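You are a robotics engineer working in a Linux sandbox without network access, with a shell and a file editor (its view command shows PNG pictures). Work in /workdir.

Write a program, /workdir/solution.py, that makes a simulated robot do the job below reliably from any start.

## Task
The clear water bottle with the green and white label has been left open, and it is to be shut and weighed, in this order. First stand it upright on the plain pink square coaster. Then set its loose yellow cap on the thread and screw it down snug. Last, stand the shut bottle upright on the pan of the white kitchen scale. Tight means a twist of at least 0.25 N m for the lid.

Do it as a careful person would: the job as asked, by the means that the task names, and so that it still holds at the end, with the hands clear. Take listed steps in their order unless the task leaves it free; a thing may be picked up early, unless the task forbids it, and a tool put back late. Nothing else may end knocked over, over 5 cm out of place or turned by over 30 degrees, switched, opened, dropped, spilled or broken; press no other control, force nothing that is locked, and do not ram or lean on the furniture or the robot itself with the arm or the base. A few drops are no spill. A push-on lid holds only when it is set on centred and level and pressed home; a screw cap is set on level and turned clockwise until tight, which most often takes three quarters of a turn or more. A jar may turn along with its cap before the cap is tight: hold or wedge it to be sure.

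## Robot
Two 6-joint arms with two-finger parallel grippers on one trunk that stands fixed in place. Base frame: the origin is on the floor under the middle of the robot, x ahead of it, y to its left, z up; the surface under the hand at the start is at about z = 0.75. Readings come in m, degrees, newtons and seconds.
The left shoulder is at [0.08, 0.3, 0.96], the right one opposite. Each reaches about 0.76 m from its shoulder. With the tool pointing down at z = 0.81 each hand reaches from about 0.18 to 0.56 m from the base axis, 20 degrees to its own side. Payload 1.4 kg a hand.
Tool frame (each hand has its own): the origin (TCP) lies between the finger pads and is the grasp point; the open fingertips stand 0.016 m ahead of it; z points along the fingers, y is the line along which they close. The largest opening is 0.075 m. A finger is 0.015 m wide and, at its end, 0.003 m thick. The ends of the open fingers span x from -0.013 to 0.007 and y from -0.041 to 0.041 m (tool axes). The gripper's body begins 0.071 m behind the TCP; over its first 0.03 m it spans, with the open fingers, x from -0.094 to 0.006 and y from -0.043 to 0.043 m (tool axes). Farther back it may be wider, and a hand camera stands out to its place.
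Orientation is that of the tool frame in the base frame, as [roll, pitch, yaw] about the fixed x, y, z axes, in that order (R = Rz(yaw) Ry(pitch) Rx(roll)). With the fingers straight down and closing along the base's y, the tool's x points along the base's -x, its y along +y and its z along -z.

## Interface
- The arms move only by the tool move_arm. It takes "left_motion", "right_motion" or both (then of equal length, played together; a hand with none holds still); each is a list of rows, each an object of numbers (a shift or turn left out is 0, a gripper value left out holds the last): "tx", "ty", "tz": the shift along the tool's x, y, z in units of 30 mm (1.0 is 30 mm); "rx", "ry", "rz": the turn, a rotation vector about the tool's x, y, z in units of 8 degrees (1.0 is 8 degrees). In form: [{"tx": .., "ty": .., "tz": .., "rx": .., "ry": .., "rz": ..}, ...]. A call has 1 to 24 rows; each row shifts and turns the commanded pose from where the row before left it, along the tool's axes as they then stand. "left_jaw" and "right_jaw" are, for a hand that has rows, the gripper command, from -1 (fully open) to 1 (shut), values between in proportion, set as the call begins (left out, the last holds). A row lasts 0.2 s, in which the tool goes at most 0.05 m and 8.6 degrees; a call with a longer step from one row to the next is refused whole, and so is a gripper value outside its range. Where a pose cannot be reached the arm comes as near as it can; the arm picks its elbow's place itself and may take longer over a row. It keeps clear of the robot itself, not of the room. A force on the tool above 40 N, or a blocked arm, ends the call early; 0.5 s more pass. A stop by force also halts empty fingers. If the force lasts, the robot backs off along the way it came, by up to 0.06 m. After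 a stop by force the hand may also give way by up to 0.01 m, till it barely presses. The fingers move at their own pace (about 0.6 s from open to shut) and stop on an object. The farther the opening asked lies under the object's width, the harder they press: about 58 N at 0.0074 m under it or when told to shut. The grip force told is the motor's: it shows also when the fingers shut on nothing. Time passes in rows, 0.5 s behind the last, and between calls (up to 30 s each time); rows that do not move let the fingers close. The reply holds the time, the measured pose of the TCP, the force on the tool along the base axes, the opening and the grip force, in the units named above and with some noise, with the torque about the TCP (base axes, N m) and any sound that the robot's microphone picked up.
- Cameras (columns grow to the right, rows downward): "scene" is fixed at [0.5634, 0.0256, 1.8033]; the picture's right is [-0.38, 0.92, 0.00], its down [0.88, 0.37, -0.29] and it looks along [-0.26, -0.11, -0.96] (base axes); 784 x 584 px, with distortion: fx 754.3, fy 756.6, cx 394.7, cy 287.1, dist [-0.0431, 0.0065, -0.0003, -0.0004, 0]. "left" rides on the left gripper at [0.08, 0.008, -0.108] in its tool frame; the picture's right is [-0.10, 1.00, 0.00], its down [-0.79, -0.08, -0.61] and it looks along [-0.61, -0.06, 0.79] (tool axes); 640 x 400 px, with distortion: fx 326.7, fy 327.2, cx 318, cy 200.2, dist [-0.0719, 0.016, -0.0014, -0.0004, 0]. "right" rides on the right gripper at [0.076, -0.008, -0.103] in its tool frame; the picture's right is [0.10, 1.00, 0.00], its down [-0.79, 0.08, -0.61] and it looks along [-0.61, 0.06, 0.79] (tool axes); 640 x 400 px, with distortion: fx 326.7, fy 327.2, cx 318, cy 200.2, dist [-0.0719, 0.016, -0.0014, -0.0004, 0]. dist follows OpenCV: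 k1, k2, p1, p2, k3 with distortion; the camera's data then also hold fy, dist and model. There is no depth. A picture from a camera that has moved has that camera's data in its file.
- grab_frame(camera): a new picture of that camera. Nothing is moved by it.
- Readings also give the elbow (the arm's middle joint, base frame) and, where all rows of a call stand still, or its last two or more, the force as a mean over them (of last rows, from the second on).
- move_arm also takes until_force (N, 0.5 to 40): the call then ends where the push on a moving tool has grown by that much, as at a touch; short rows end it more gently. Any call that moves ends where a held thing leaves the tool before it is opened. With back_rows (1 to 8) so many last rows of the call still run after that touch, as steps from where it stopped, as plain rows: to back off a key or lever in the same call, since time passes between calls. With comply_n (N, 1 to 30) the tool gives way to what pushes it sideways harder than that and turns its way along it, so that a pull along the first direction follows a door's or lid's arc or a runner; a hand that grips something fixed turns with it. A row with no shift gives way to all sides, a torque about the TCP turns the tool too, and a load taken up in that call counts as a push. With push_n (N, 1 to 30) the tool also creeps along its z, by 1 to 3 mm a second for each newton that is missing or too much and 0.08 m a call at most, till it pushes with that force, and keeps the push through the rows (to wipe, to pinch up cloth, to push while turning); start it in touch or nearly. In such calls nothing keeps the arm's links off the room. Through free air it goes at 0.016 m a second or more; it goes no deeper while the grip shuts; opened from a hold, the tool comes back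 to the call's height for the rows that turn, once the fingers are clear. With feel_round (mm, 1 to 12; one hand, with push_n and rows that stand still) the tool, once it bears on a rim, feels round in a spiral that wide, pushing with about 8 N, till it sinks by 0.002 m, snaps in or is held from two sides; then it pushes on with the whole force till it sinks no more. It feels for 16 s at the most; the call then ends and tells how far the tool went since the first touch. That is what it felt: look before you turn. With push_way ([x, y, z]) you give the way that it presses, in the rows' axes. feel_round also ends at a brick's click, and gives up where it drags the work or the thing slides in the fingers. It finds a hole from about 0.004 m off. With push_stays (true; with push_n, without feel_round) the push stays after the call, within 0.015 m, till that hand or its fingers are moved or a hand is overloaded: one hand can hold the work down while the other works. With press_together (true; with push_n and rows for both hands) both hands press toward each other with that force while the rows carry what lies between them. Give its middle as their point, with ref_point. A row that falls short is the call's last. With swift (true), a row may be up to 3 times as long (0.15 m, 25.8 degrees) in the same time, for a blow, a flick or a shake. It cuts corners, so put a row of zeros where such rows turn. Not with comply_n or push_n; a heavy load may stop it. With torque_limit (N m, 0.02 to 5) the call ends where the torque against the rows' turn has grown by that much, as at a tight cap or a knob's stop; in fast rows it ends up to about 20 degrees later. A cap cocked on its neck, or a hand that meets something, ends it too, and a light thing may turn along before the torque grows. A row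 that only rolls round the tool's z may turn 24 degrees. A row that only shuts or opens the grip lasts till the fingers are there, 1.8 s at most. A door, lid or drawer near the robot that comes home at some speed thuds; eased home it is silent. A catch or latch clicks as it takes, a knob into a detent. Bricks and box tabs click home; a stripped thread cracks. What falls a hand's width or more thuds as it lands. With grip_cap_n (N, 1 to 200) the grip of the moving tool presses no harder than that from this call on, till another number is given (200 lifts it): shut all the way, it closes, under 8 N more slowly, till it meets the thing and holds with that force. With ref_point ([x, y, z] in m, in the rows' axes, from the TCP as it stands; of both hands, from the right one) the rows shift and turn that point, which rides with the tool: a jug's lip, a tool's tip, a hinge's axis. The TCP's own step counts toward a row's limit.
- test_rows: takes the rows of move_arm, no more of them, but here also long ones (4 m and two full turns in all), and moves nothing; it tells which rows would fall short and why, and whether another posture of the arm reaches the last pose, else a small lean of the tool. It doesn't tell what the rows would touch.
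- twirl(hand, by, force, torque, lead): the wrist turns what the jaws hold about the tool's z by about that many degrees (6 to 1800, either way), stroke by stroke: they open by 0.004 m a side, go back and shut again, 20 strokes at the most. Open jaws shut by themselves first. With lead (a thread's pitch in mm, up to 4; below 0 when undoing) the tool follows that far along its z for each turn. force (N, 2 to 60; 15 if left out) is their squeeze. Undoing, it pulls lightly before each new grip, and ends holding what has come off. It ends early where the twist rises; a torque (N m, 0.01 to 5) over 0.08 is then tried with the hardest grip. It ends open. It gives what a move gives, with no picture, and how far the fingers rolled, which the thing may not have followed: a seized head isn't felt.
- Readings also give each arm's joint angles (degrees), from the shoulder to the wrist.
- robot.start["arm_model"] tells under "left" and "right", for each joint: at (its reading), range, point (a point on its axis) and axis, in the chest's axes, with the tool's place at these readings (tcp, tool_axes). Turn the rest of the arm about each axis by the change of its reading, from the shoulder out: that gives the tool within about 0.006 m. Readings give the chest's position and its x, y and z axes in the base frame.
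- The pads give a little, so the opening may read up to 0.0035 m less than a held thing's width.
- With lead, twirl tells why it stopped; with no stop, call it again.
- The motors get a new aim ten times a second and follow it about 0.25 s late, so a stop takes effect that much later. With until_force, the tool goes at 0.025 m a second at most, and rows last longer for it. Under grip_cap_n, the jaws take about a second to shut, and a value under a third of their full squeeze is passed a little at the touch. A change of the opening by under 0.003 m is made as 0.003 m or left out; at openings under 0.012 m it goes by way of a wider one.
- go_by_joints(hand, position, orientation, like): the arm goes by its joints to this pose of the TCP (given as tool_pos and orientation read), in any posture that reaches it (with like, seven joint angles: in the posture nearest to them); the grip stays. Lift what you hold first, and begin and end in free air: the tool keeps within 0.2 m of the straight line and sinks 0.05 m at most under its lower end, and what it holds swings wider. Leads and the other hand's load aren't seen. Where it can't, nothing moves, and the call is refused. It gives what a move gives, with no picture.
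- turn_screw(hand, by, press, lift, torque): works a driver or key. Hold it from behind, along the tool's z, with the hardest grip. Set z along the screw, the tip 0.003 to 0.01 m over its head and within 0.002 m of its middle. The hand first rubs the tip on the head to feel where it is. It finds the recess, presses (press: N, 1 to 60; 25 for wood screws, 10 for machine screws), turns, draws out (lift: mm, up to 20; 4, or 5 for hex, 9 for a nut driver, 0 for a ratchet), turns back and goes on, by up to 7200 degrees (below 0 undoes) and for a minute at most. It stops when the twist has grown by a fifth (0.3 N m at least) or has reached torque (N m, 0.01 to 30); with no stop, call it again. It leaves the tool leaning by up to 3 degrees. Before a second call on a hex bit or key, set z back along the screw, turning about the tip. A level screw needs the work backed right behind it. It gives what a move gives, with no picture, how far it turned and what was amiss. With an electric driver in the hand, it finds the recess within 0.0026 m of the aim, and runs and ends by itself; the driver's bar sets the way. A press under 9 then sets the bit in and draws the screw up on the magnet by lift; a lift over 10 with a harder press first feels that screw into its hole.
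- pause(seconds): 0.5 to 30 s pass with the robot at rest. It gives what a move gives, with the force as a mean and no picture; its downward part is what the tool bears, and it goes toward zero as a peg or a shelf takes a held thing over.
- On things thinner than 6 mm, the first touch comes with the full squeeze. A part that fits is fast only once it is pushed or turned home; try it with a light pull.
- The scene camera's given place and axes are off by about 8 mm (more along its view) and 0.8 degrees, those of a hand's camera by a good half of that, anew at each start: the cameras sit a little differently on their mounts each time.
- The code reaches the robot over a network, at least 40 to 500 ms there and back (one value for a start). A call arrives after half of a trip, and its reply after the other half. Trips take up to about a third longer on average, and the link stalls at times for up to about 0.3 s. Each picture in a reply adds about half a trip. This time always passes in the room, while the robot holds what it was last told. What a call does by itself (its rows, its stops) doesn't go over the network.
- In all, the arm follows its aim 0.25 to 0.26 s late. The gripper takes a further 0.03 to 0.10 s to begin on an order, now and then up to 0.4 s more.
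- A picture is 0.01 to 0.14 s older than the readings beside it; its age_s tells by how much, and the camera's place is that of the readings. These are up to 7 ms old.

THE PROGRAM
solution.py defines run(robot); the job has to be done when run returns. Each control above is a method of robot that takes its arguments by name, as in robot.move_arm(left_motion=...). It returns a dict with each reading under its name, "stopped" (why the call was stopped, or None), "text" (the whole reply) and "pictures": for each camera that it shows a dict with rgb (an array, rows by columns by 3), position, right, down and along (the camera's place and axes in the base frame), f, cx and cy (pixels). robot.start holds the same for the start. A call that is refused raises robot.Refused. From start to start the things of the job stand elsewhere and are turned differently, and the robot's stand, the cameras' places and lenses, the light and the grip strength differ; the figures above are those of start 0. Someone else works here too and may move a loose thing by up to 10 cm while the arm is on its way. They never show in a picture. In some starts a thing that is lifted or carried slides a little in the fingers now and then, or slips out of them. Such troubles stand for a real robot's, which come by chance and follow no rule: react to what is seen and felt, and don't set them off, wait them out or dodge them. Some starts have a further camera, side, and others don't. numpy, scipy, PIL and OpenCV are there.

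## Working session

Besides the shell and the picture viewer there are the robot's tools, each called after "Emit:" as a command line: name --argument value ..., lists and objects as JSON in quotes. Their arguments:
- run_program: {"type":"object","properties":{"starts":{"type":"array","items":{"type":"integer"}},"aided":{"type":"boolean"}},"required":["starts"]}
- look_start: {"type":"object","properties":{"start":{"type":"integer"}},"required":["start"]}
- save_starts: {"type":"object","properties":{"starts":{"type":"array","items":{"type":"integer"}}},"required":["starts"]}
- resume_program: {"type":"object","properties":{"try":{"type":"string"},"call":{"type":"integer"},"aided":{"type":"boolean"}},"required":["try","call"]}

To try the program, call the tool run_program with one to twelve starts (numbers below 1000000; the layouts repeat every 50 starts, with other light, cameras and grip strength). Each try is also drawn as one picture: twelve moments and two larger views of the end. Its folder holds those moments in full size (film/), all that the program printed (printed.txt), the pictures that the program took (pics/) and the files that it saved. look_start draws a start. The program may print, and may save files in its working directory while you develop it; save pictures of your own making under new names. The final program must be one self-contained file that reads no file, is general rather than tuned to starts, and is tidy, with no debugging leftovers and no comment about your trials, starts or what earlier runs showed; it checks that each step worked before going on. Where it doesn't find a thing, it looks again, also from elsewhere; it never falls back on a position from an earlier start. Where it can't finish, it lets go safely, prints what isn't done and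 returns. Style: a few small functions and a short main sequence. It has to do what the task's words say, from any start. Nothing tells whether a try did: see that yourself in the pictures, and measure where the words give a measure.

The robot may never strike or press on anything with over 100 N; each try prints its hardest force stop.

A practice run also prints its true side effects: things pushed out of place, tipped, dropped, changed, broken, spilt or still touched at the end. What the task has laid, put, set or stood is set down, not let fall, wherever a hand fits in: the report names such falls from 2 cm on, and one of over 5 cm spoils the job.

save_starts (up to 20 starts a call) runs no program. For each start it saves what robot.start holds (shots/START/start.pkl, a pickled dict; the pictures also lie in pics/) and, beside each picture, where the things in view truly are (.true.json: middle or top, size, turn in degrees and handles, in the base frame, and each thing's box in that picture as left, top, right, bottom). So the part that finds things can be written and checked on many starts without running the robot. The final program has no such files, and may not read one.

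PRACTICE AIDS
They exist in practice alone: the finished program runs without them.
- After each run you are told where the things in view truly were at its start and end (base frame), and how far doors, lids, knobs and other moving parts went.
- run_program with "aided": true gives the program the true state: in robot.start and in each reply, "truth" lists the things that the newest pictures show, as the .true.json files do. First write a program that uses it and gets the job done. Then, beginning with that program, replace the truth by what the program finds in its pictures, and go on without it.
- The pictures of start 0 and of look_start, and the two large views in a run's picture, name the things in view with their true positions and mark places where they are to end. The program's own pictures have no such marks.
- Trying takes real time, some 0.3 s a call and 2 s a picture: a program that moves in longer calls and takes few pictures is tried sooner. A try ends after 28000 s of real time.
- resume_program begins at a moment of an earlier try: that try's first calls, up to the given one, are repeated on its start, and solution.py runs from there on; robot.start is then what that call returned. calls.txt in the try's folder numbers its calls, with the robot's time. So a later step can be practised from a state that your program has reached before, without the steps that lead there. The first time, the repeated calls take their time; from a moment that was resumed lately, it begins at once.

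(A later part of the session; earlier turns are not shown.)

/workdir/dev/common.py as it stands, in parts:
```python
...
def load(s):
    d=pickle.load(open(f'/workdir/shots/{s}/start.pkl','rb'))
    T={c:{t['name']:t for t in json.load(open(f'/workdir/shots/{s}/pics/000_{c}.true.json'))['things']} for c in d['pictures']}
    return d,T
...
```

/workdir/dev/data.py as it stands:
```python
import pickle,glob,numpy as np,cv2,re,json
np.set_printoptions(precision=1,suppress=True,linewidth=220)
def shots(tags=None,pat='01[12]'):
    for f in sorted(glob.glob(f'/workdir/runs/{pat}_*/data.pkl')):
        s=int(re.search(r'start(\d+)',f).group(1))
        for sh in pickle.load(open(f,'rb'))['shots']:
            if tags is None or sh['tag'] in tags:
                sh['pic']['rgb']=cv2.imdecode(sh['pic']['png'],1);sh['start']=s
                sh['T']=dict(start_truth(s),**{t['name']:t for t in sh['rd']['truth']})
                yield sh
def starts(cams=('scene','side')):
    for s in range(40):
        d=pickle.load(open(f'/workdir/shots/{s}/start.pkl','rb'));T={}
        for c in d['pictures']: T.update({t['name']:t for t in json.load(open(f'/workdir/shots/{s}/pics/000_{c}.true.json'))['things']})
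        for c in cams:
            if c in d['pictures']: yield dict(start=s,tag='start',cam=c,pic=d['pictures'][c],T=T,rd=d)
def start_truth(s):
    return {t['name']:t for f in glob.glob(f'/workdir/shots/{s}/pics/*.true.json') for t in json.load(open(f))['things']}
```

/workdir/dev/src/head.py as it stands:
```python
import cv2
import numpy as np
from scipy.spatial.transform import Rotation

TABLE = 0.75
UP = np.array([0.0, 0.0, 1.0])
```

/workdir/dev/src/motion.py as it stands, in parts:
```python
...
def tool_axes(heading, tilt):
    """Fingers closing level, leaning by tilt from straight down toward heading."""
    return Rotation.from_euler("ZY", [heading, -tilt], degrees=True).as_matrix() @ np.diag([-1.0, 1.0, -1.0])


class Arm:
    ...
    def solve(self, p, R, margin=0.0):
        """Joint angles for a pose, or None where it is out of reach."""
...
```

View /tmp/m.png

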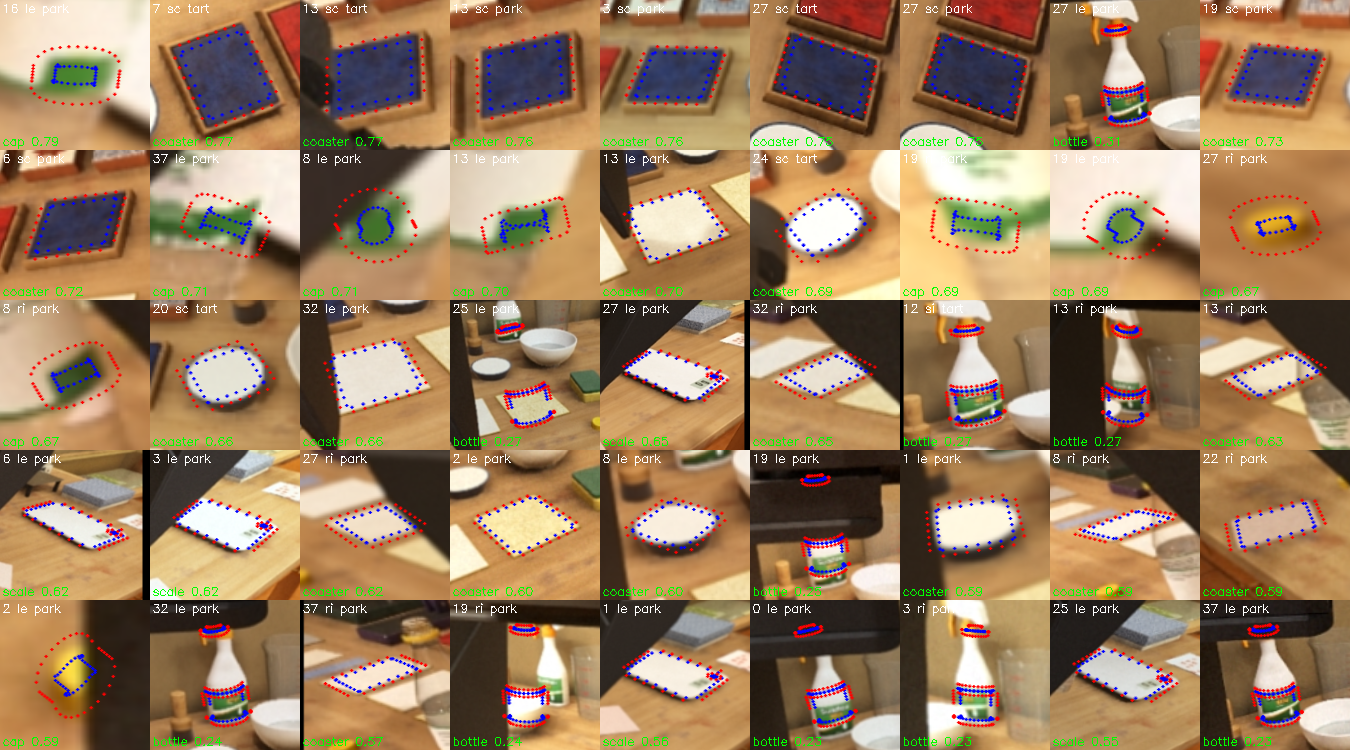

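```bash
cd /workdir/dev; cat > e14.py <<'E'
from vt import *
class Rb: start=pickle.load(open('/workdir/shots/1/start.pkl','rb'))
a=Arm(Rb,'left',dict(Rb.start))
def rng(z,t,off=0):
    r=[r for r in np.arange(.12,.85,.01) if a.solve(np.array([.06+r,.3,z]),tool_axes(off,t),1) is not None]
    return '%.2f-%.2f'%(r[0],r[-1]) if r else '-'
for z,ts in[(.845,(68,72,76,80,84)),(.875,(68,72,76,80,84)),(.92,(50,60,68,76,84)),(.975,(20,25,30,35,40,45,50)),(1.0,(25,30,35,40,45,50)),(1.06,(15,25,35,48,60)),(1.12,(15,25,35,48)),(.767,(25,30,45)),(.87,(25,30,45))]:
    print(z,*[f'{t}:{rng(z,t)}' for t in ts])
for off in(20,40,60): print('off',off,*[f'{t}:{rng(.86,t,off)}' for t in(72,76)],'| top',*[f'{t}:{rng(.975,t,off)}' for t in(25,30,35,40,45,50)])
E
python3 e14.py
```

```text
0.845 68:0.40-0.74 72:0.41-0.74 76:0.42-0.75 80:0.45-0.76 84:0.50-0.76
0.875 68:0.40-0.73 72:0.41-0.74 76:0.42-0.75 80:0.43-0.76 84:0.46-0.76
0.92 50:0.27-0.66 60:0.34-0.70 68:0.38-0.73 76:0.41-0.75 84:0.43-0.76
0.975 20:0.12-0.50 25:0.12-0.53 30:0.12-0.55 35:0.12-0.57 40:0.12-0.60 45:0.12-0.62 50:0.12-0.64
1.0 25:0.12-0.51 30:0.12-0.54 35:0.12-0.56 40:0.12-0.58 45:0.12-0.61 50:0.12-0.63
1.06 15:0.19-0.35 25:0.13-0.46 35:0.12-0.52 48:0.12-0.59 60:0.13-0.65
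1.12 15:- 25:0.29-0.30 35:0.16-0.46 48:0.12-0.54
0.767 25:0.25-0.59 30:0.27-0.61 45:0.34-0.67
0.87 25:0.18-0.57 30:0.21-0.59 45:0.29-0.66
off 20 72:0.40-0.73 76:0.40-0.74 | top 25:0.12-0.52 30:0.12-0.54 35:0.12-0.57 40:0.12-0.59 45:0.12-0.61 50:0.12-0.63
off 40 72:0.35-0.70 76:0.36-0.71 | top 25:0.12-0.51 30:0.12-0.53 35:0.12-0.55 40:0.12-0.57 45:0.13-0.58 50:0.14-0.60
off 60 72:0.24-0.64 76:0.26-0.65 | top 25:0.12-0.48 30:0.13-0.50 35:0.14-0.51 40:0.15-0.53 45:0.16-0.54 50:0.17-0.55
```

```bash
cd /workdir/dev; ls . src; cat build.sh; cat src/head.py src/motion.py
```

```text
.:
build.sh
common.py
data.py
e1.py
e10.py
e11.py
e12.py
e13.py
e14.py
e2.py
e3.py
e4.py
e5.py
e6.py
e7.py
e8.py
e9.py
kin.py
last.sh
lib0.py
lib1.py
lib2.py
mont.py
p1.py
p2.py
p3.py
p4.py
p5.py
p6.py
p7.py
p8.py
src
state.pkl
state2.pkl
state3.pkl
vt.py

src:
exp1.py
gather.py
head.py
motion.py
vision.py
cd /workdir/dev/src; cat "$@" > /workdir/solution.py; python3 -m py_compile /workdir/solution.py
import cv2
import numpy as np
from scipy.spatial.transform import Rotation

TABLE = 0.75
UP = np.array([0.0, 0.0, 1.0])


def unit(heading):
    return np.array([np.cos(np.radians(heading)), np.sin(np.radians(heading)), 0.0])


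def turn(vector):
    return cv2.Rodrigues(np.asarray(vector, float))[0]


def rotvec(matrix):
    return Rotation.from_matrix(matrix).as_rotvec()


def tool_axes(heading, tilt):
    """Fingers closing level, leaning by tilt from straight down toward heading."""
    return Rotation.from_euler("ZY", [heading, -tilt], degrees=True).as_matrix() @ np.diag([-1.0, 1.0, -1.0])


class Arm:
    JOINTS = [0, 1, 3, 4, 5, 6]
    FRICTION = np.radians([0.25, 0.6, 0.55, 0.5, 0.4, 0.25])
    SPARE = np.radians([5, 5, 20, 5, 8, 5])
    STIFFNESS = np.array([80, 80, 80, 20, 10, 10.])

    def __init__(self, robot, side, readings):
        self.robot, self.side, self.readings = robot, side, readings
        model, chest = robot.start["arm_model"][side], np.array(robot.start["chest position"])
        self.zero = np.radians(model["at"])[self.JOINTS]
        self.limits = np.radians(model["range"])[self.JOINTS].T
        self.points = np.array(model["point"])[self.JOINTS] + chest
        self.axes = np.array(model["axis"])[self.JOINTS]
        self.axes /= np.linalg.norm(self.axes, axis=1)[:, None]
        self.tool = np.array(model["tcp"]) + chest, Rotation.from_matrix(np.array(model["tool_axes"]).T).as_matrix()
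        self.sent, self.q = self.pose(), self.zero
        self.lead, self.bias, self.load = np.zeros(6), np.zeros(6), 0.0

    def read(self, name):
        return np.array(self.readings[f"{self.side}_{name}"])

    def pose(self):
        return self.read("tool_pos"), Rotation.from_euler("xyz", self.read("orientation"), degrees=True).as_matrix()

    def heading_to(self, point):
        return np.degrees(np.arctan2(*(point - self.points[0])[1::-1]))

    def forward(self, q):
        R, shift, points, axes = np.eye(3), np.zeros(3), [], []
        for axis, point, angle in zip(self.axes, self.points, q - self.zero):
            points.append(R @ point + shift)
            axes.append(R @ axis)
            step = turn(axis * angle)
            R, shift = R @ step, shift + R @ (point - step @ point)
        p = R @ self.tool[0] + shift
        return p, R @ self.tool[1], np.hstack([np.cross(axes, p - points), axes]).T

    def solve(self, p, R, margin=0.0):
        """Joint angles for a pose, or None where it is out of reach."""
        q, weight = self.q, np.array([1, 1, 1, 0.2, 0.2, 0.2])
        for _ in range(40):
            at, axes, J = self.forward(q)
            error, J = weight * np.r_[p - at, rotvec(R @ axes.T)], weight[:, None] * J
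            if np.linalg.norm(error) < 5e-5:
                inside = (q > self.limits[0] + margin * self.SPARE) & (q < self.limits[1] - margin * self.SPARE)
                return q if inside.all() else None
            step = np.linalg.solve(J.T @ J + 1e-4 * np.eye(6), J.T @ error)
            q = q + step * min(1, 0.4 / np.abs(step).max())
            q[2] = max(q[2], 0.05)
        return None

    def play(self, path, **options):
        rows = []
        for q in path:
            self.lead = np.clip(self.lead + 4 * (q - self.q), -self.FRICTION, self.FRICTION)
            self.q = q
            sag = self.load * self.forward(q)[2][2] / self.STIFFNESS
            p, R, _ = self.forward(q + self.lead + self.bias + sag)
            shift, spin = self.sent[1].T @ (p - self.sent[0]) / 0.03, np.degrees(rotvec(self.sent[1].T @ R)) / 8
            parts = int(max(np.linalg.norm(shift) / 1.6, np.linalg.norm(spin) / 1.05)) + 1
            for i in range(parts):
                step = np.r_[turn(-np.radians(8 * spin) * i / parts) @ shift, spin] / parts
                rows.append(dict(zip(("tx", "ty", "tz", "rx", "ry", "rz"), step.tolist())))
            self.sent = p, R
        for i in range(0, len(rows), 24):
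            self.readings.update(self.robot.move_arm(**{f"{self.side}_motion": rows[i:i + 24]}, **options))
            if self.readings["stopped"]:
                print('STOPPED', self.readings["stopped"])
                return False
        return True

    def line(self, p, R=None, speed=0.15):
        p0, R0, _ = self.forward(self.q)
        spin = np.zeros(3) if R is None else rotvec(R @ R0.T)
        n = int(max(np.linalg.norm(p - p0), 0.3 * np.linalg.norm(spin)) / speed / 0.2) + 2
        shares = 0.5 - 0.5 * np.cos(np.pi * np.arange(1, n + 1) / n)
        path = [self.solve(p0 + share * (p - p0), turn(share * spin) @ R0) for share in shares]
        if path[-1] is None:
            raise RuntimeError('unreachable')
        if any(q is None for q in path):
            path = [self.q + share * (path[-1] - self.q) for share in shares]
        return path

    def move(self, p, R=None, speed=0.15, **options):
        return self.play(self.line(p, R, speed), **options)
```

```bash
cd /workdir/dev; cat src/vision.py; cat vt.py data.py
```

```text
LABEL_LOW, LABEL_HIGH, BODY_RADIUS = 0.0615, 0.1108, 0.032
RING_HEIGHT, RING_RADIUS, RING_HALF = 0.199, 0.0161, 0.0018
CAP_RADIUS, CAP_HALF, CAP_ROUND = 0.0154, 0.0064, 0.0008
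GRIP_HEIGHT = 0.105
RANDOM = np.random.default_rng(0)


class View:
    """A picture as colour contrasts, in which outlines of known shapes are matched."""

    def __init__(self, picture, shift=0.0):
        K = np.array([[picture["f"], 0, picture["cx"]], [0, picture.get("fy", picture["f"]), picture["cy"]], [0, 0, 1]])
        rgb = cv2.undistort(np.float32(picture["rgb"]), K, np.array(picture.get("dist", [0] * 5), float))
        r, g, b = cv2.split(rgb)
        total = r + g + b + 60
        self.channels = {"yellow": (g - b + 0.7 * (g - r)) / total / 0.11, "green": (g - r) / total / 0.10,
                         "pale": b / (r + 40) / 0.2, "dark": -np.log(total) / 0.6}
        self.position = np.array(picture["position"]) + shift
        self.project = K @ np.array([picture["right"], picture["down"], picture["along"]])
        self.focal = picture["f"]

    def blurred(self, channel, blur):
        if (channel, blur) not in self.channels:
            self.channels[channel, blur] = cv2.GaussianBlur(self.channels[channel], (0, 0), blur)
        return self.channels[channel, blur]

    def score(self, shape, poses, width):
        """Poses are rows of x, y, z, yaw, lean x, lean y; round shapes are turned to face the camera."""
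        rays = poses[:, :3] - self.position
        yaw = poses[:, 3] if shape in (coaster_shape, scale_shape, finger_shape) else np.arctan2(-rays[:, 1], -rays[:, 0])
        up = np.c_[poses[:, 4:], np.ones(len(poses))]
        up /= np.linalg.norm(up, axis=1)[:, None]
        side = np.cross(up, np.c_[np.cos(yaw), np.sin(yaw), 0 * yaw])
        frames = np.float32(self.project @ np.stack([np.cross(side, up), side, up, rays], axis=2))
        middle = rays.mean(axis=0)
        blur = round(max(0.8, 0.45 * width * self.focal / np.linalg.norm(middle)) * 3) / 3
        marks = []
        for channel, inner, outer in shape(width, -middle[2] / np.linalg.norm(middle)):
            points = np.float32(np.c_[np.vstack([inner, outer]), np.ones(2 * len(inner))])
            u, v, depth = (frames.reshape(-1, 4) @ points.T).reshape(len(poses), 3, -1).transpose(1, 0, 2)
            depth = np.maximum(depth, 1e-3)
            values = cv2.remap(self.blurred(channel, blur), u / depth, v / depth, cv2.INTER_LINEAR, borderValue=np.nan)
            contrast = np.nan_to_num(np.subtract(*np.hsplit(values, 2)))
            marks.append((contrast / (0.6 + np.abs(contrast))).mean(axis=1))
        return 0.6 * np.mean(marks, axis=0) + 0.4 * np.min(marks, axis=0)

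    def refine(self, shape, pose, spread):
        """Cross-entropy search around a pose, with ever finer probes."""
        pixel = np.linalg.norm(pose[:3] - self.position) / self.focal
        poses = pose + spread * RANDOM.normal(size=(400, 6))
        for width in np.r_[np.geomspace(max(0.8 * spread[0], 2 * pixel), 2 * pixel, 10), [2 * pixel] * 10]:
            scores = self.score(shape, poses, width)
            best = poses[np.argsort(-scores)[:50]]
            pose = best.mean(axis=0)
            poses = pose + RANDOM.normal(size=(400, 50)) @ (best - pose) / 5.5
        return pose, self.score(shape, pose[None], 2 * pixel)[0]

    def search(self, shape, centre, reach, lean):
        """Best match within a box around the centre: its pose and its score."""
        yaw = np.pi * (shape in (coaster_shape, scale_shape))
        poses = np.r_[centre, 0, 0, 0] + RANDOM.uniform(-1, 1, (self.TRIES, 6)) * np.r_[reach, yaw, 0, 0]
        width = self.WIDTH[shape.__name__]
        scores = np.concatenate([self.score(shape, part, width) for part in np.array_split(poses, self.TRIES // 10000)])
        found = []
        for _ in range(4):
            pose = poses[scores.argmax()]
            scores[np.linalg.norm(poses[:, :3] - pose[:3], axis=1) < 0.04] = -1
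            found.append(self.refine(shape, pose, np.r_[width, width, min(width, reach[2] / 2), yaw / 20, lean, lean]))
        return max(found, key=lambda match: match[1])
    TRIES=60000
    WIDTH=dict(cap_shape=.006,bottle_shape=.006,label_shape=.006,coaster_shape=.01,scale_shape=.016,ring_shape=.004)


def arc(radius, z, start, end, count):
    angles = np.radians(np.linspace(start, end, count))
    return np.c_[radius * np.cos(angles), radius * np.sin(angles), z + 0 * angles]


def across(points, sine):
    """Outward directions at points of a level circle, square to a view that looks down by that sine."""
    normals = points * [sine, 1, 0]
    normals = points[:, :1] * [sine, 0, -np.sqrt(1 - sine ** 2)] + points * [0, abs(sine), 0]
    return normals / np.linalg.norm(normals, axis=1)[:, None]


def cap_shape(width, sine):
    low = -np.sign(sine) * CAP_HALF
    near, far = arc(CAP_RADIUS, low, -80, 80, 12), arc(CAP_RADIUS - CAP_ROUND, -low, 100, 260, 12)
    flip = [1, 1, 1] if sine > 0 else [-1, 1, -1]
    edges = [(points, across(points, sine) * flip) for points in (near, far)]
    edges += [(np.linspace([0, s * CAP_RADIUS, -0.8 * CAP_HALF], [0, s * CAP_RADIUS, 0.6 * CAP_HALF], 6), np.array([0, s, 0])) for s in (-1, 1)]
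    return [("yellow", points - width * out, points + width * out) for points, out in edges]


def ring_shape(width, sine):
    """The yellow band under the neck: a ridge along its near side, and its two ends."""
    band = arc(RING_RADIUS, 0, -75, 75, 11)
    out = across(band, sine) * (width + RING_HALF)
    ends = np.vstack([arc(RING_RADIUS, 0, -105, -75, 3), arc(RING_RADIUS, 0, 75, 105, 3)])
    wide = np.sign(ends) * [0, 1, 0]
    inset = min(width, 0.0015)
    return [("yellow", np.vstack([band, band]), np.vstack([band + out, band - out])),
            ("yellow", ends - inset * wide, ends + width * wide)]


def label_shape(width, sine):
    """Green bottom band, thin green top line, and the white between them."""
    low, high = LABEL_LOW - GRIP_HEIGHT, LABEL_HIGH - GRIP_HEIGHT
    rim = lambda z: arc(BODY_RADIUS, z, -70, 70, 12)
    sides = lambda radius, z0, z1: np.vstack([np.linspace([0.005, s * radius, z0], [0.005, s * radius, z1], 5) for s in (-1, 1)])
    line = max(width, 0.002) + 0.001
    return [("green", rim(low + min(width, 0.003)), rim(low - width)),
            ("green", np.vstack([rim(high), rim(high)]), np.vstack([rim(high - line), rim(high + line)])),
            ("green", sides(BODY_RADIUS - width, low + 0.0015, low + 0.004), sides(BODY_RADIUS + width, low + 0.0015, low + 0.004)),
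            ("pale", sides(BODY_RADIUS - width, low + 0.025, high - 0.005), sides(BODY_RADIUS + width, low + 0.025, high - 0.005))]


def bottle_shape(width, sine):
    rise = (RING_HEIGHT - GRIP_HEIGHT) * UP
    return label_shape(width, sine) + [(c, inner + rise, outer + rise) for c, inner, outer in ring_shape(width, sine)]


def box_edges(half_x, half_y, corner, width):
    along = np.linspace(-1, 1, 7)[:, None]
    edges = [(s * half_x * np.eye(3)[0] + along * [0, half_y - corner, 0], s * np.eye(3)[0]) for s in (-1, 1)]
    edges += [(s * half_y * np.eye(3)[1] + along * [half_x - corner, 0, 0], s * np.eye(3)[1]) for s in (-1, 1)]
    return [("pale", points - width * out, points + width * out) for points, out in edges]


def coaster_shape(width, sine):
    return box_edges(0.045, 0.045, 0.008, width)


def scale_shape(width, sine):
    """The outline of the white top, with the dark button at the display's end."""
    button = np.array([-0.086, -0.055, 0])
    return box_edges(0.11, 0.085, 0.025, width) + [("dark", button + arc(0.006, 0, 0, 315, 8), button + arc(0.016, 0, 0, 315, 8))]


def finger_shape(width, sine):
    """Inner and outer edge of each open fingertip, in the tool's axes."""
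    groups = []
    for s in (-1, 1):
        inner, outer = np.linspace([0.002, s * 0.0378, 0.016], [-0.009, s * 0.0378, 0.016], 8), np.linspace([0.007, s * 0.0412, 0.01], [0.007, s * 0.0441, -0.007], 8)
        out = np.array([0, s * width, 0])
        groups += [("dark", inner + out, inner - out), ("dark", outer - out, outer + out)]
    return groups
from data import *
import time,sys
exec(open('src/head.py').read()+open('src/motion.py').read()+open('src/vision.py').read())
NAMES=dict(cap=('lid',.7565),bottle=('water bottle',.855),label=('water bottle',.855),coaster=('pink pulp coaster',.752),scale=('kitchen scale',.768))
def true(sh,k):
    n,z=NAMES[k]
    return np.r_[sh['T'][n]['centre'][:2],z] if n in sh['T'] else None
def draw(sh,view,shape,pose,size=200,zoom=None):
    p=sh['pic'];K=np.array([[p['f'],0,p['cx']],[0,p['fy'],p['cy']],[0,0,1]])
    im=cv2.undistort(p['rgb'],K,np.array(p['dist'],float))[...,::-1].copy()
    ray=pose[:3]-view.position;yaw=pose[3] if shape in(coaster_shape,scale_shape,finger_shape) else np.arctan2(-ray[1],-ray[0])
    up=np.r_[pose[4:],1];up/=np.linalg.norm(up);side=np.cross(up,[np.cos(yaw),np.sin(yaw),0]);F=view.project@np.c_[np.cross(side,up),side,up,ray]
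    G=shape(2*np.linalg.norm(ray)/view.focal,-ray[2]/np.linalg.norm(ray))
    pr=lambda X:(lambda y:y[:,:2]/y[:,2:])(np.c_[X,np.ones(len(X))]@F.T)
    a,b=pr(np.vstack([g[1] for g in G])),pr(np.vstack([g[2] for g in G]))
    c=(b.min(0)+b.max(0))/2;z=zoom or size/(np.ptp(b,axis=0).max()*1.4+6);f=-1 if sh['cam'] in('left','right') else 1
    M=np.array([[f*z,0,size/2-f*z*c[0]],[0,f*z,size/2-f*z*c[1]]]);o=cv2.warpAffine(im,M,(size,size))
    for P,col in((a,(255,0,0)),(b,(0,0,255))):
        for q in P@M[:,:2].T+M[:,2]:
            if np.isfinite(q).all() and np.abs(q).max()<1e4: cv2.circle(o,tuple(int(round(x*8)) for x in q),8,col,-1,cv2.LINE_AA,3)
    cv2.putText(o,f"{sh['start']} {sh['cam'][:2]} {sh['tag'][-4:]}",(2,12),0,.4,(255,255,255),1)
    return o
def sheet(ims,cols=7,name='/tmp/m.png'):
    ims=list(ims)+[ims[0]*0]*(-len(ims)%cols);cv2.imwrite(name,np.vstack([np.hstack(ims[i:i+cols]) for i in range(0,len(ims),cols)]))

MOUNT=dict(left=([.0795,.0078,-.1069],[[-.097,.995,0],[-.788,-.078,-.611],[-.609,-.059,.791]]),right=([.0798,-.0083,-.1077],[[.098,.995,0],[-.787,.077,-.612],[-.609,.06,.791]]))
def tool_view(sh):
    m,A=MOUNT[sh['cam']];return View(dict(sh['pic'],position=m,right=A[0],down=A[1],along=A[2]))
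_SH={}
def view(sh):
    if sh['cam'] not in MOUNT: return View(sh['pic'])
    k=sh['start'],sh['cam']
    if k not in _SH:
        d=pickle.load(open(f'/workdir/shots/{k[0]}/start.pkl','rb'))
        _SH[k]=-tool_view(dict(pic=d['pictures'][k[1]],cam=k[1])).refine(finger_shape,np.zeros(6),np.array([.004,.004,.005,0,0,0]))[0][:3]
    p=sh['pic'];R=np.array([p['right'],p['down'],p['along']]).T@np.array(MOUNT[k[1]][1])
    return View(p,R@_SH[k])
import pickle,glob,numpy as np,cv2,re,json
np.set_printoptions(precision=1,suppress=True,linewidth=220)
def shots(tags=None,pat='01[12]'):
    for f in sorted(glob.glob(f'/workdir/runs/{pat}_*/data.pkl')):
        s=int(re.search(r'start(\d+)',f).group(1))
        for sh in pickle.load(open(f,'rb'))['shots']:
            if tags is None or sh['tag'] in tags:
                sh['pic']['rgb']=cv2.imdecode(sh['pic']['png'],1);sh['start']=s
                sh['T']=dict(start_truth(s),**{t['name']:t for t in sh['rd']['truth']})
                yield sh
def starts(cams=('scene','side')):
    for s in range(40):
        d=pickle.load(open(f'/workdir/shots/{s}/start.pkl','rb'));T={}
        for c in d['pictures']: T.update({t['name']:t for t in json.load(open(f'/workdir/shots/{s}/pics/000_{c}.true.json'))['things']})
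        for c in cams:
            if c in d['pictures']: yield dict(start=s,tag='start',cam=c,pic=d['pictures'][c],T=T,rd=d)
def start_truth(s):
    return {t['name']:t for f in glob.glob(f'/workdir/shots/{s}/pics/*.true.json') for t in json.load(open(f))['things']}
```

```bash
cd /workdir/dev; cat src/gather.py src/exp1.py; cat e13.py e8.py; cat last.sh mont.py; ls ../runs | tail -40; nproc
```

```text
import pickle
np.set_printoptions(precision=4,suppress=True,linewidth=200)
def run(robot):
    rd=dict(robot.start);L=Arm(robot,'left',rd);R=Arm(robot,'right',rd)
    log=[];shots=[]
    T={t['name']:t for t in rd['truth']}
    g=lambda n,k='centre': np.r_[T[n][k][:2],TABLE]
    b,c,l,p=g('water bottle'),g('pink pulp coaster'),g('lid'),g('kitchen scale pan','top')
    def mv(a,P,h,t,**k):
        ok=a.solve(P,tool_axes(h,t))[1]
        a.move(P,tool_axes(h,t),**k)
        qm=a.solve(*a.pose())[0];qc=a.solve(*a.sent)[0]
        log.append(dict(side=a.side,q=a.q,qm=qm,qc=qc,J=a.forward(qm)[2],F=np.r_[a.read('wrist_force'),a.read('torque')]))
        return ok
    def snap(cam,tag):
        d=robot.grab_frame(camera=cam);pic=dict(d['pictures'][cam])
        pic['png']=cv2.imencode('.png',pic.pop('rgb'))[1]
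        shots.append(dict(tag=tag,cam=cam,pic=pic,rd={k:v for k,v in d.items() if k not in('pictures','text')}))
    park=lambda a:mv(a,np.array([.27,.5*np.sign(a.points[0][1]),1.04]),-25*np.sign(a.points[0][1]),15)
    park(L);park(R)
    for cam in robot.start['pictures']: snap(cam,'park')
    h=R.heading_to(b)
    s=0.14
    while not R.solve(b+.105*UP-s*unit(h),tool_axes(h,76))[1] and s>.06: s-=.01
    mv(R,b+.33*UP-s*unit(h),h,55);snap('right','bottle_high')
    print(s,mv(R,b+.105*UP-s*unit(h),h,76));snap('right','bottle_far')
    mv(R,b+.105*UP-.06*unit(h),h,76);snap('right','bottle_near')
    mv(R,b+.105*UP-s*unit(h),h,76);mv(R,b+.33*UP-s*unit(h),h,55)
    h=R.heading_to(p);mv(R,p+.2*UP-.12*unit(h),h,20);snap('right','scale')
    park(R)
    h=L.heading_to(l)
    mv(L,l+.3*UP-.05*unit(h),h,20)
    mv(L,l+.12*UP-.05*unit(h),h,30);snap('left','cap_far')
    mv(L,l+.045*UP-.02*unit(h),h,30);snap('left','cap_near')
    mv(L,l+.3*UP-.05*unit(h),h,20)
    h=L.heading_to(c)-20
    mv(L,c+.28*UP-.14*unit(h),h,12);snap('left','coaster')
    h=L.heading_to(b)
    for t in (30,38,45,55):
        if L.solve(b+.26*UP,tool_axes(h,t))[1]:
            mv(L,b+.3*UP-.03*unit(h),h,t);mv(L,b+.25*UP,h,t);snap('left','neck');break
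    pickle.dump(dict(log=log,shots=shots,model=robot.start['arm_model']),open('data.pkl','wb'))
import pickle
np.set_printoptions(precision=2,suppress=True,linewidth=200)
def run(robot):
    rd=dict(robot.start);a=Arm(robot,'left',rd);rng=np.random.default_rng(0)
    p,R=np.array([.27,.5,1.04]),tool_axes(-25,15)
    rd.update(robot.go_by_joints(hand='left',position=p.tolist(),orientation=Rotation.from_matrix(R).as_euler('xyz',degrees=True).tolist()))
    print(rd['text'][:100],(a.pose()[0]-p)*1e3,np.degrees(rotvec(a.pose()[1]@R.T)))
    a.sent=p,R;a.q=a.solve(p,R)
    log=[]
    def rec():
        qm=a.solve(*a.pose());log.append(dict(q=a.q,qm=qm,qc=a.solve(*a.sent),J=a.forward(qm)[2],F=np.r_[a.read('wrist_force'),a.read('torque')]))
    p0=np.array([.47,.12,1.02]);R=tool_axes(-25,35)
    for i in range(12):
        a.move(p0+rng.uniform(-1,1,3)*[.04,.1,.02],tool_axes(-25+rng.uniform(-25,25),rng.uniform(33,50)));rec()
    print('big',np.degrees([l['qm']-l['q'] for l in log]).mean(0),np.degrees([l['qm']-l['q'] for l in log]).std(0))
    W=a.FRICTION.copy()
    for name,ff,speed,off in [('ff1 v.05',1,.05,.015),('ff1 v.02',1,.02,.012),('ff0 v.05',0,.05,.02),('ff.6 v.05',.6,.05,.015),('ff1 v.1',1,.1,.03)]:
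        a.FRICTION=W*ff;E=[];D=[]
        for i in range(7):
            g=p0+rng.normal(0,.002,3)
            up=a.line(g+off*(UP+.7*unit(65)),R,.08);q=a.q;a.q=up[-1];dn=a.line(g,R,speed);a.q=q
            a.play(up+dn);rec();P=a.pose()[0];E.append((P-g)*1e3)
            a.move(g-.009*UP,R,.015);D.append((a.pose()[0]-P)*1e3)
        print(name,'err',np.mean(E,0),np.std(E,0),'descent',np.mean(D,0),np.std(D,0))
    pickle.dump(log,open('log.pkl','wb'))
from vt import *
import collections
SH=dict(cap=cap_shape,bottle=bottle_shape,coaster=coaster_shape,scale=scale_shape)
ims=[];res=collections.defaultdict(list);t0=time.time();n=0
for sh in list(shots(['park']))+list(starts()):
    v=view(sh);hand=sh['cam'] in MOUNT
    kind=sh['cam'] if hand else ('head' if sh['pic']['position'][2]<1.6 and sh['cam']=='scene' else sh['cam'])
    for k in (sys.argv[1:] or SH):
        t=true(sh,k)
        if t is None: continue
        pose,s=v.search(SH[k],[.55,0,t[2]],[.32,.5,.04*hand],.05*hand);n+=1
        e=np.linalg.norm(pose[:2]-t[:2]);res[k,kind+'/'+sh['tag']].append((sh['start'],s,e))
        if e>=.07: o=draw(sh,v,SH[k],pose,150);cv2.putText(o,k+' %.2f'%s,(2,145),0,.4,(0,255,0));ims.append((s*(2.4 if k=='bottle' else 1),o))
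print((time.time()-t0)/n)
for k,r in sorted(res.items()):
    ok=[x for x in r if x[2]<.07];bad=[x for x in r if x[2]>=.07]
    print(*k,'ok',len(ok),'scores',np.round(np.percentile([x[1] for x in ok] or [0],[0,15,50])*100),'err',np.round(np.percentile([x[2] for x in ok] or [0],[50,100])*1e3),'BAD',[(x[0],round(x[1]*100)) for x in bad])
sheet([o for s,o in sorted(ims,key=lambda x:-x[0])[:45]],9)
from vt import *
def table(tags,kind,shape,reach,lean,show=0):
    ims=[];E=[]
    for sh in shots(tags):
        v=view(sh);t=true(sh,kind)
        pose,s=v.search(shape,t+[0,0,.01],reach,lean)
        h=np.arctan2(*(t-v.position)[1::-1]);M=turn([0,0,-h]);E.append(np.r_[sh['start'],s*100,M@(pose[:3]-t)*1e3,np.degrees(M[:2,:2]@pose[4:])]);ims.append(draw(sh,v,shape,pose))
    E=np.array(E);n=len(tags);E=np.hstack([E[i::n] for i in range(n)]);print(tags);print(E);print(E.mean(0));return ims
table(['bottle_far','bottle_near'],'bottle',bottle_shape,[.04,.04,.04],.07)
a=table(['cap_far','cap_near'],'cap',cap_shape,[.04,.04,.03],.0)
b=table(['scale'],'scale',scale_shape,[.06,.06,.04],.05)
table(['coaster'],'coaster',coaster_shape,[.06,.06,.04],.05)
cd /workdir; cat $(ls -d runs/* | tail -1)/printed.txt
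import sys
from PIL import Image
out=sys.argv[1]; cols=int(sys.argv[2]); sc=float(sys.argv[3]); fs=sys.argv[4:]
ims=[Image.open(f).convert('RGB') for f in fs]
ims=[i.rotate(180) if i.size==(640,400) else i for i in ims]
w,h=int(640*sc),int(400*sc)
W=Image.new('RGB',(cols*w,((len(ims)+cols-1)//cols)*h))
for k,i in enumerate(ims):
    s=min(w/i.width,h/i.height)
    W.paste(i.resize((int(i.width*s),int(i.height*s)),Image.LANCZOS),((k%cols)*w,(k//cols)*h))
W.save(out)
003_start1
004_start1
005_start1
006_start1
007_start1
008_start1
009_start1
010_start2
010_start5
011_start0
011_start1
012_start13
012_start16
012_start19
012_start2
012_start22
012_start25
012_start27
012_start3
012_start32
012_start37
012_start6
012_start8
013_start2
013_start5
2
```

View /workdir/start0/pics/000_scene.png

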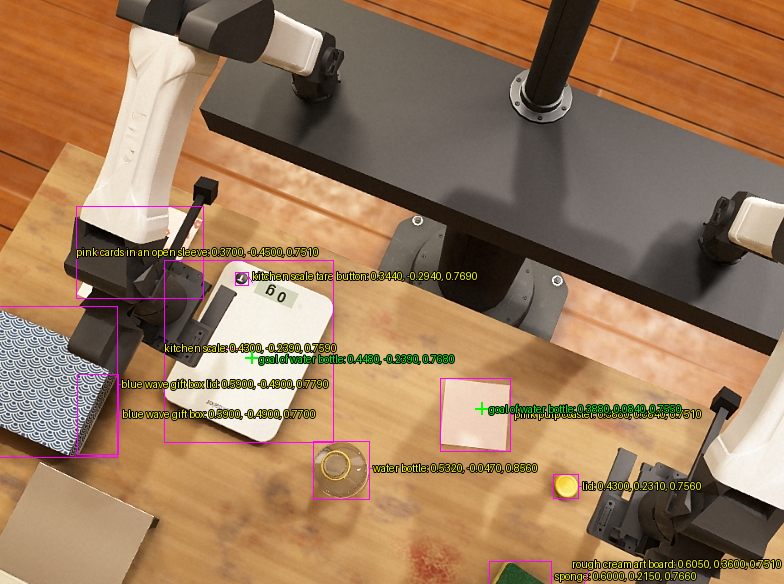

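```bash
cd /workdir/dev; cat lib2.py; cat p7.py p8.py; python3 -c "
import pickle
d=pickle.load(open('/workdir/shots/0/start.pkl','rb'));print(d.keys());print(d['arm_model']['right'])"
```

```text
def settle(h,p,R,tol=.0012,n=8,**k):
    A=h.A; W=np.array([.22,.55,.5,.45,.35,.22])
    qt,e=A.ik(p,R,h.q())
    if e>1e-3: print('unreachable',e)
    rep=h.rep;h.rep=lambda:0
    h.cmd(p,R,**k); bias=np.zeros(6)
    for i in range(n):
        P,Q=h.pose()
        if np.linalg.norm(P-p)<tol: break
        qm,_=A.ik(P,Q,qt); qc,_=A.ik(h.cp,h.cR,qt); e=qt-qm; lag=qc-qm
        move=np.abs(e)>np.array([.08,.1,.12,.2,.2,.3])
        s=np.sign(e); 
        new=np.where(move,qt+s*np.maximum(s*lag,0.6*W),qc)
        h.cmd(*A.fk(new))
    h.rep=rep; P,Q=h.pose(); print('settle',i,np.round((P-p)*1e3,1),np.round(np.degrees(rv(Q@R.T)),1),end=' | '); h.rep()
H.q=lambda s: np.array(s.S['last'][s.side+'_joint angles'])[[0,1,3,4,5,6]]
def tr(S,*names):
    T=truth(S['last']); print('   T',[(n,T[n]['centre'],T[n]['yaw'],T[n]['tilt']) for n in names if n in T]); return T
def setup(robot):
    S={'last':robot.start};L=H(robot,'left',S);R=H(robot,'right',S)
    return S,L,R
def unit(y): return np.array([np.cos(np.radians(y)),np.sin(np.radians(y)),0])
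def turn(h,pivot,deg,dz=0,step=5,**k):
    n=int(np.ceil(abs(deg)/step));rows=[];p0,R0=h.cp,h.cR
    for i in range(1,n+1):
        M=mat([0,0,np.radians(deg*i/n)]);P=pivot+M@(p0-pivot)+[0,0,dz*i/n];Q=M@R0
        t=h.cR.T@(P-h.cp)/.03;r=np.degrees(rv(h.cR.T@Q))/8
        rows.append(dict(zip(['tx','ty','tz','rx','ry','rz'],map(float,np.r_[t,r]))));h.cp,h.cR=P,Q
    d=h.call(rows,**k);h.rep()
    if d['stopped']: print('STOP',d['stopped'])
    return d
import io,contextlib
def run(robot):
    S,L,R=setup(robot)
    L.cp,L.cR,R.cp,R.cR,m=pickle.load(open('/workdir/dev/state.pkl','rb'))
    for h in (L,R): h.A=Arm(m[h.side])
    L.rep=lambda:0
    L.cmd(L.cp);T=truth(S['last']);P,Q0=L.pose()
    b=np.array(T['water bottle']['centre']);c=np.array(T['lid']['centre'])
    inh=Q0.T@(c-P); u=Q0[:,2]*[1,1,0];u/=np.linalg.norm(u);v=np.cross([0,0,1],u)
    for k,(du,dv) in enumerate([(2,0),(-3,0),(0,4),(0,-2),(3,3),(-3,3),(-4,-1),(4,0)]):
        Q=Q0
        b=np.array(truth(S['last'])['water bottle']['centre'])
        g=np.r_[b[:2],.973]+(u*du+v*dv)*1e-3-Q@inh
        with contextlib.redirect_stdout(io.StringIO()): settle(L,g,Q,tol=.001)
        T=truth(S['last']);o=np.array(T['lid']['centre'])-T['water bottle']['centre'];P0=L.pose()[0];t=S['last']['time_s']
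        d=L.call([{'tx':0.}]*3,push_n=4,feel_round=5,push_way=list(map(float,Q.T@[0,0,-1])));T=truth(d);P=L.pose()[0]
        if k==0: print([l for l in d['text'].split('\n') if not l.startswith(('right','chest','head'))],list(d))
        print((du,dv),'true off %.1f %.1f'%(o@u*1e3,o@v*1e3),'dt %.0f'%(d['time_s']-t),T['lid']['centre'][2],T['lid']['tilt'],d['left_wrist_force'],d['stopped'],np.round((P-P0)*1e3,1))
        L.cp,L.cR=L.pose()
        L.cmd(L.cp+[0,0,.035],step=.005)
        T=truth(S['last']);P,Q=L.pose();print('      after',T['lid']['centre'][2],T['lid']['tilt'],T['water bottle']['centre'],np.round((Q.T@(T['lid']['centre']-P)-inh)*1e3,1),'err',np.round((P-L.cp)*1e3,1))
        d=robot.go_by_joints(hand='left',position=list(map(float,P)),orientation=S['last']['left_orientation']);S['last']=d;L.cp,L.cR=P,Q
        print('      gbj',np.round((L.pose()[0]-P)*1e3,1),d['time_s']-t)
def rows_to(h,poses):
    rows=[]
    for P,Q in poses:
        t=h.cR.T@(P-h.cp)/.03;r=np.degrees(rv(h.cR.T@Q))/8
        rows.append(dict(zip(['tx','ty','tz','rx','ry','rz'],map(float,np.r_[t,r]))));h.cp,h.cR=P,Q
    return rows
def run(robot):
    S,L,R=setup(robot); h=L;A=h.A=Arm(robot.start['arm_model']['left']);h.rep=lambda:0
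    p=np.array([.47,.12,1.02]);Q=toolR(-25,35);h.cmd(np.array([.4,.3,1.0]),toolR(0,20));h.cmd(p,Q);q0,_=A.ik(p,Q)
    W=np.array([.25,.6,-.55,.5,.4,.25]);rng=np.random.default_rng(0)
    for name,amps in [('none',[]),('1.0',[1,-1,1,-1,.7,-.5]),('1.6',[1.6,-1.5,1.3,-1.1,.9,-.7,.5]),('2.5',[2.5,-2.2,1.9,-1.6,1.3,-1,.7,-.4]),('slow',[1.5,1.5,-1.3,-1.3,1.1,1.1,-.9,-.9,.7,.7,-.5,-.5]),('comp',None)]:
        E=[];F=[]
        for i in range(12):
            pt=p+rng.normal(0,.003,3);qt,_=A.ik(pt,Q,q0)
            if amps is None:
                qm,_=A.ik(*h.pose(),q0);e=qt-qm;qc=qt+np.abs(W)*np.clip(e/.15,-1,1)*.85
                poses=[A.fk(qm+np.abs(W)*np.clip(e/.15,-1,1)*.85+e*k/3) for k in(1,2,3)]
            else: poses=[(pt,Q)]+[A.fk(qt+a*W) for a in amps]+[(pt,Q)]
            h.call(rows_to(h,poses));P,M=h.pose();E.append((P-pt)*1e3);F.append(A.ik(P,M,qt)[0]-qt)
        print(name,'mean',np.mean(E,0).round(2),'sd',np.std(E,0).round(2),'joint mean',np.mean(F,0).round(2),'sd',np.std(F,0).round(2))
dict_keys(['stopped', 'text', 'time_s', 'left_tool_pos', 'left_orientation', 'left_wrist_force', 'left_torque', 'left_finger_gap', 'left_finger_force', 'left_joint angles', 'left_elbow', 'right_tool_pos', 'right_orientation', 'right_wrist_force', 'right_torque', 'right_finger_gap', 'right_finger_force', 'right_joint angles', 'right_elbow', 'chest position', 'chest axes', 'pictures', 'arm_model'])
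{'at': [-0.27, 26.82, 0.0, 93.26, 59.55, 89.66, -0.31], 'range': [[-148.0, 173.0], [-88.0, 118.0], [0.0, 0.0], [2.0, 175.0], [-88.0, 88.0], [2.0, 178.0], [-118.0, 118.0]], 'point': [[0.06, -0.3, -0.0409], [0.08, -0.3001, 0.0], [0.08, -0.3001, 0.0], [0.1991, -0.3006, 0.2356], [0.4412, -0.3018, 0.1648], [0.4812, -0.302, 0.091], [0.4419, -0.3016, 0.0555]], 'axis': [[0.0, 0.0, 1.0], [0.0047, 1.0, 0.0], [0.0, 0.0, 0.0], [0.0047, 1.0, 0.0], [0.0047, 1.0, 0.0], [-1.0, 0.0047, -0.0065], [0.0066, 0.006, -1.0]], 'slides': [False, False, False, False, False, False, False], 'tcp': [0.3988, -0.3008, -0.0758], 'tool_axes': [[-1.0, -0.0006, -0.0066], [-0.0007, 1.0, 0.006], [0.0066, 0.006, -1.0]]}
```

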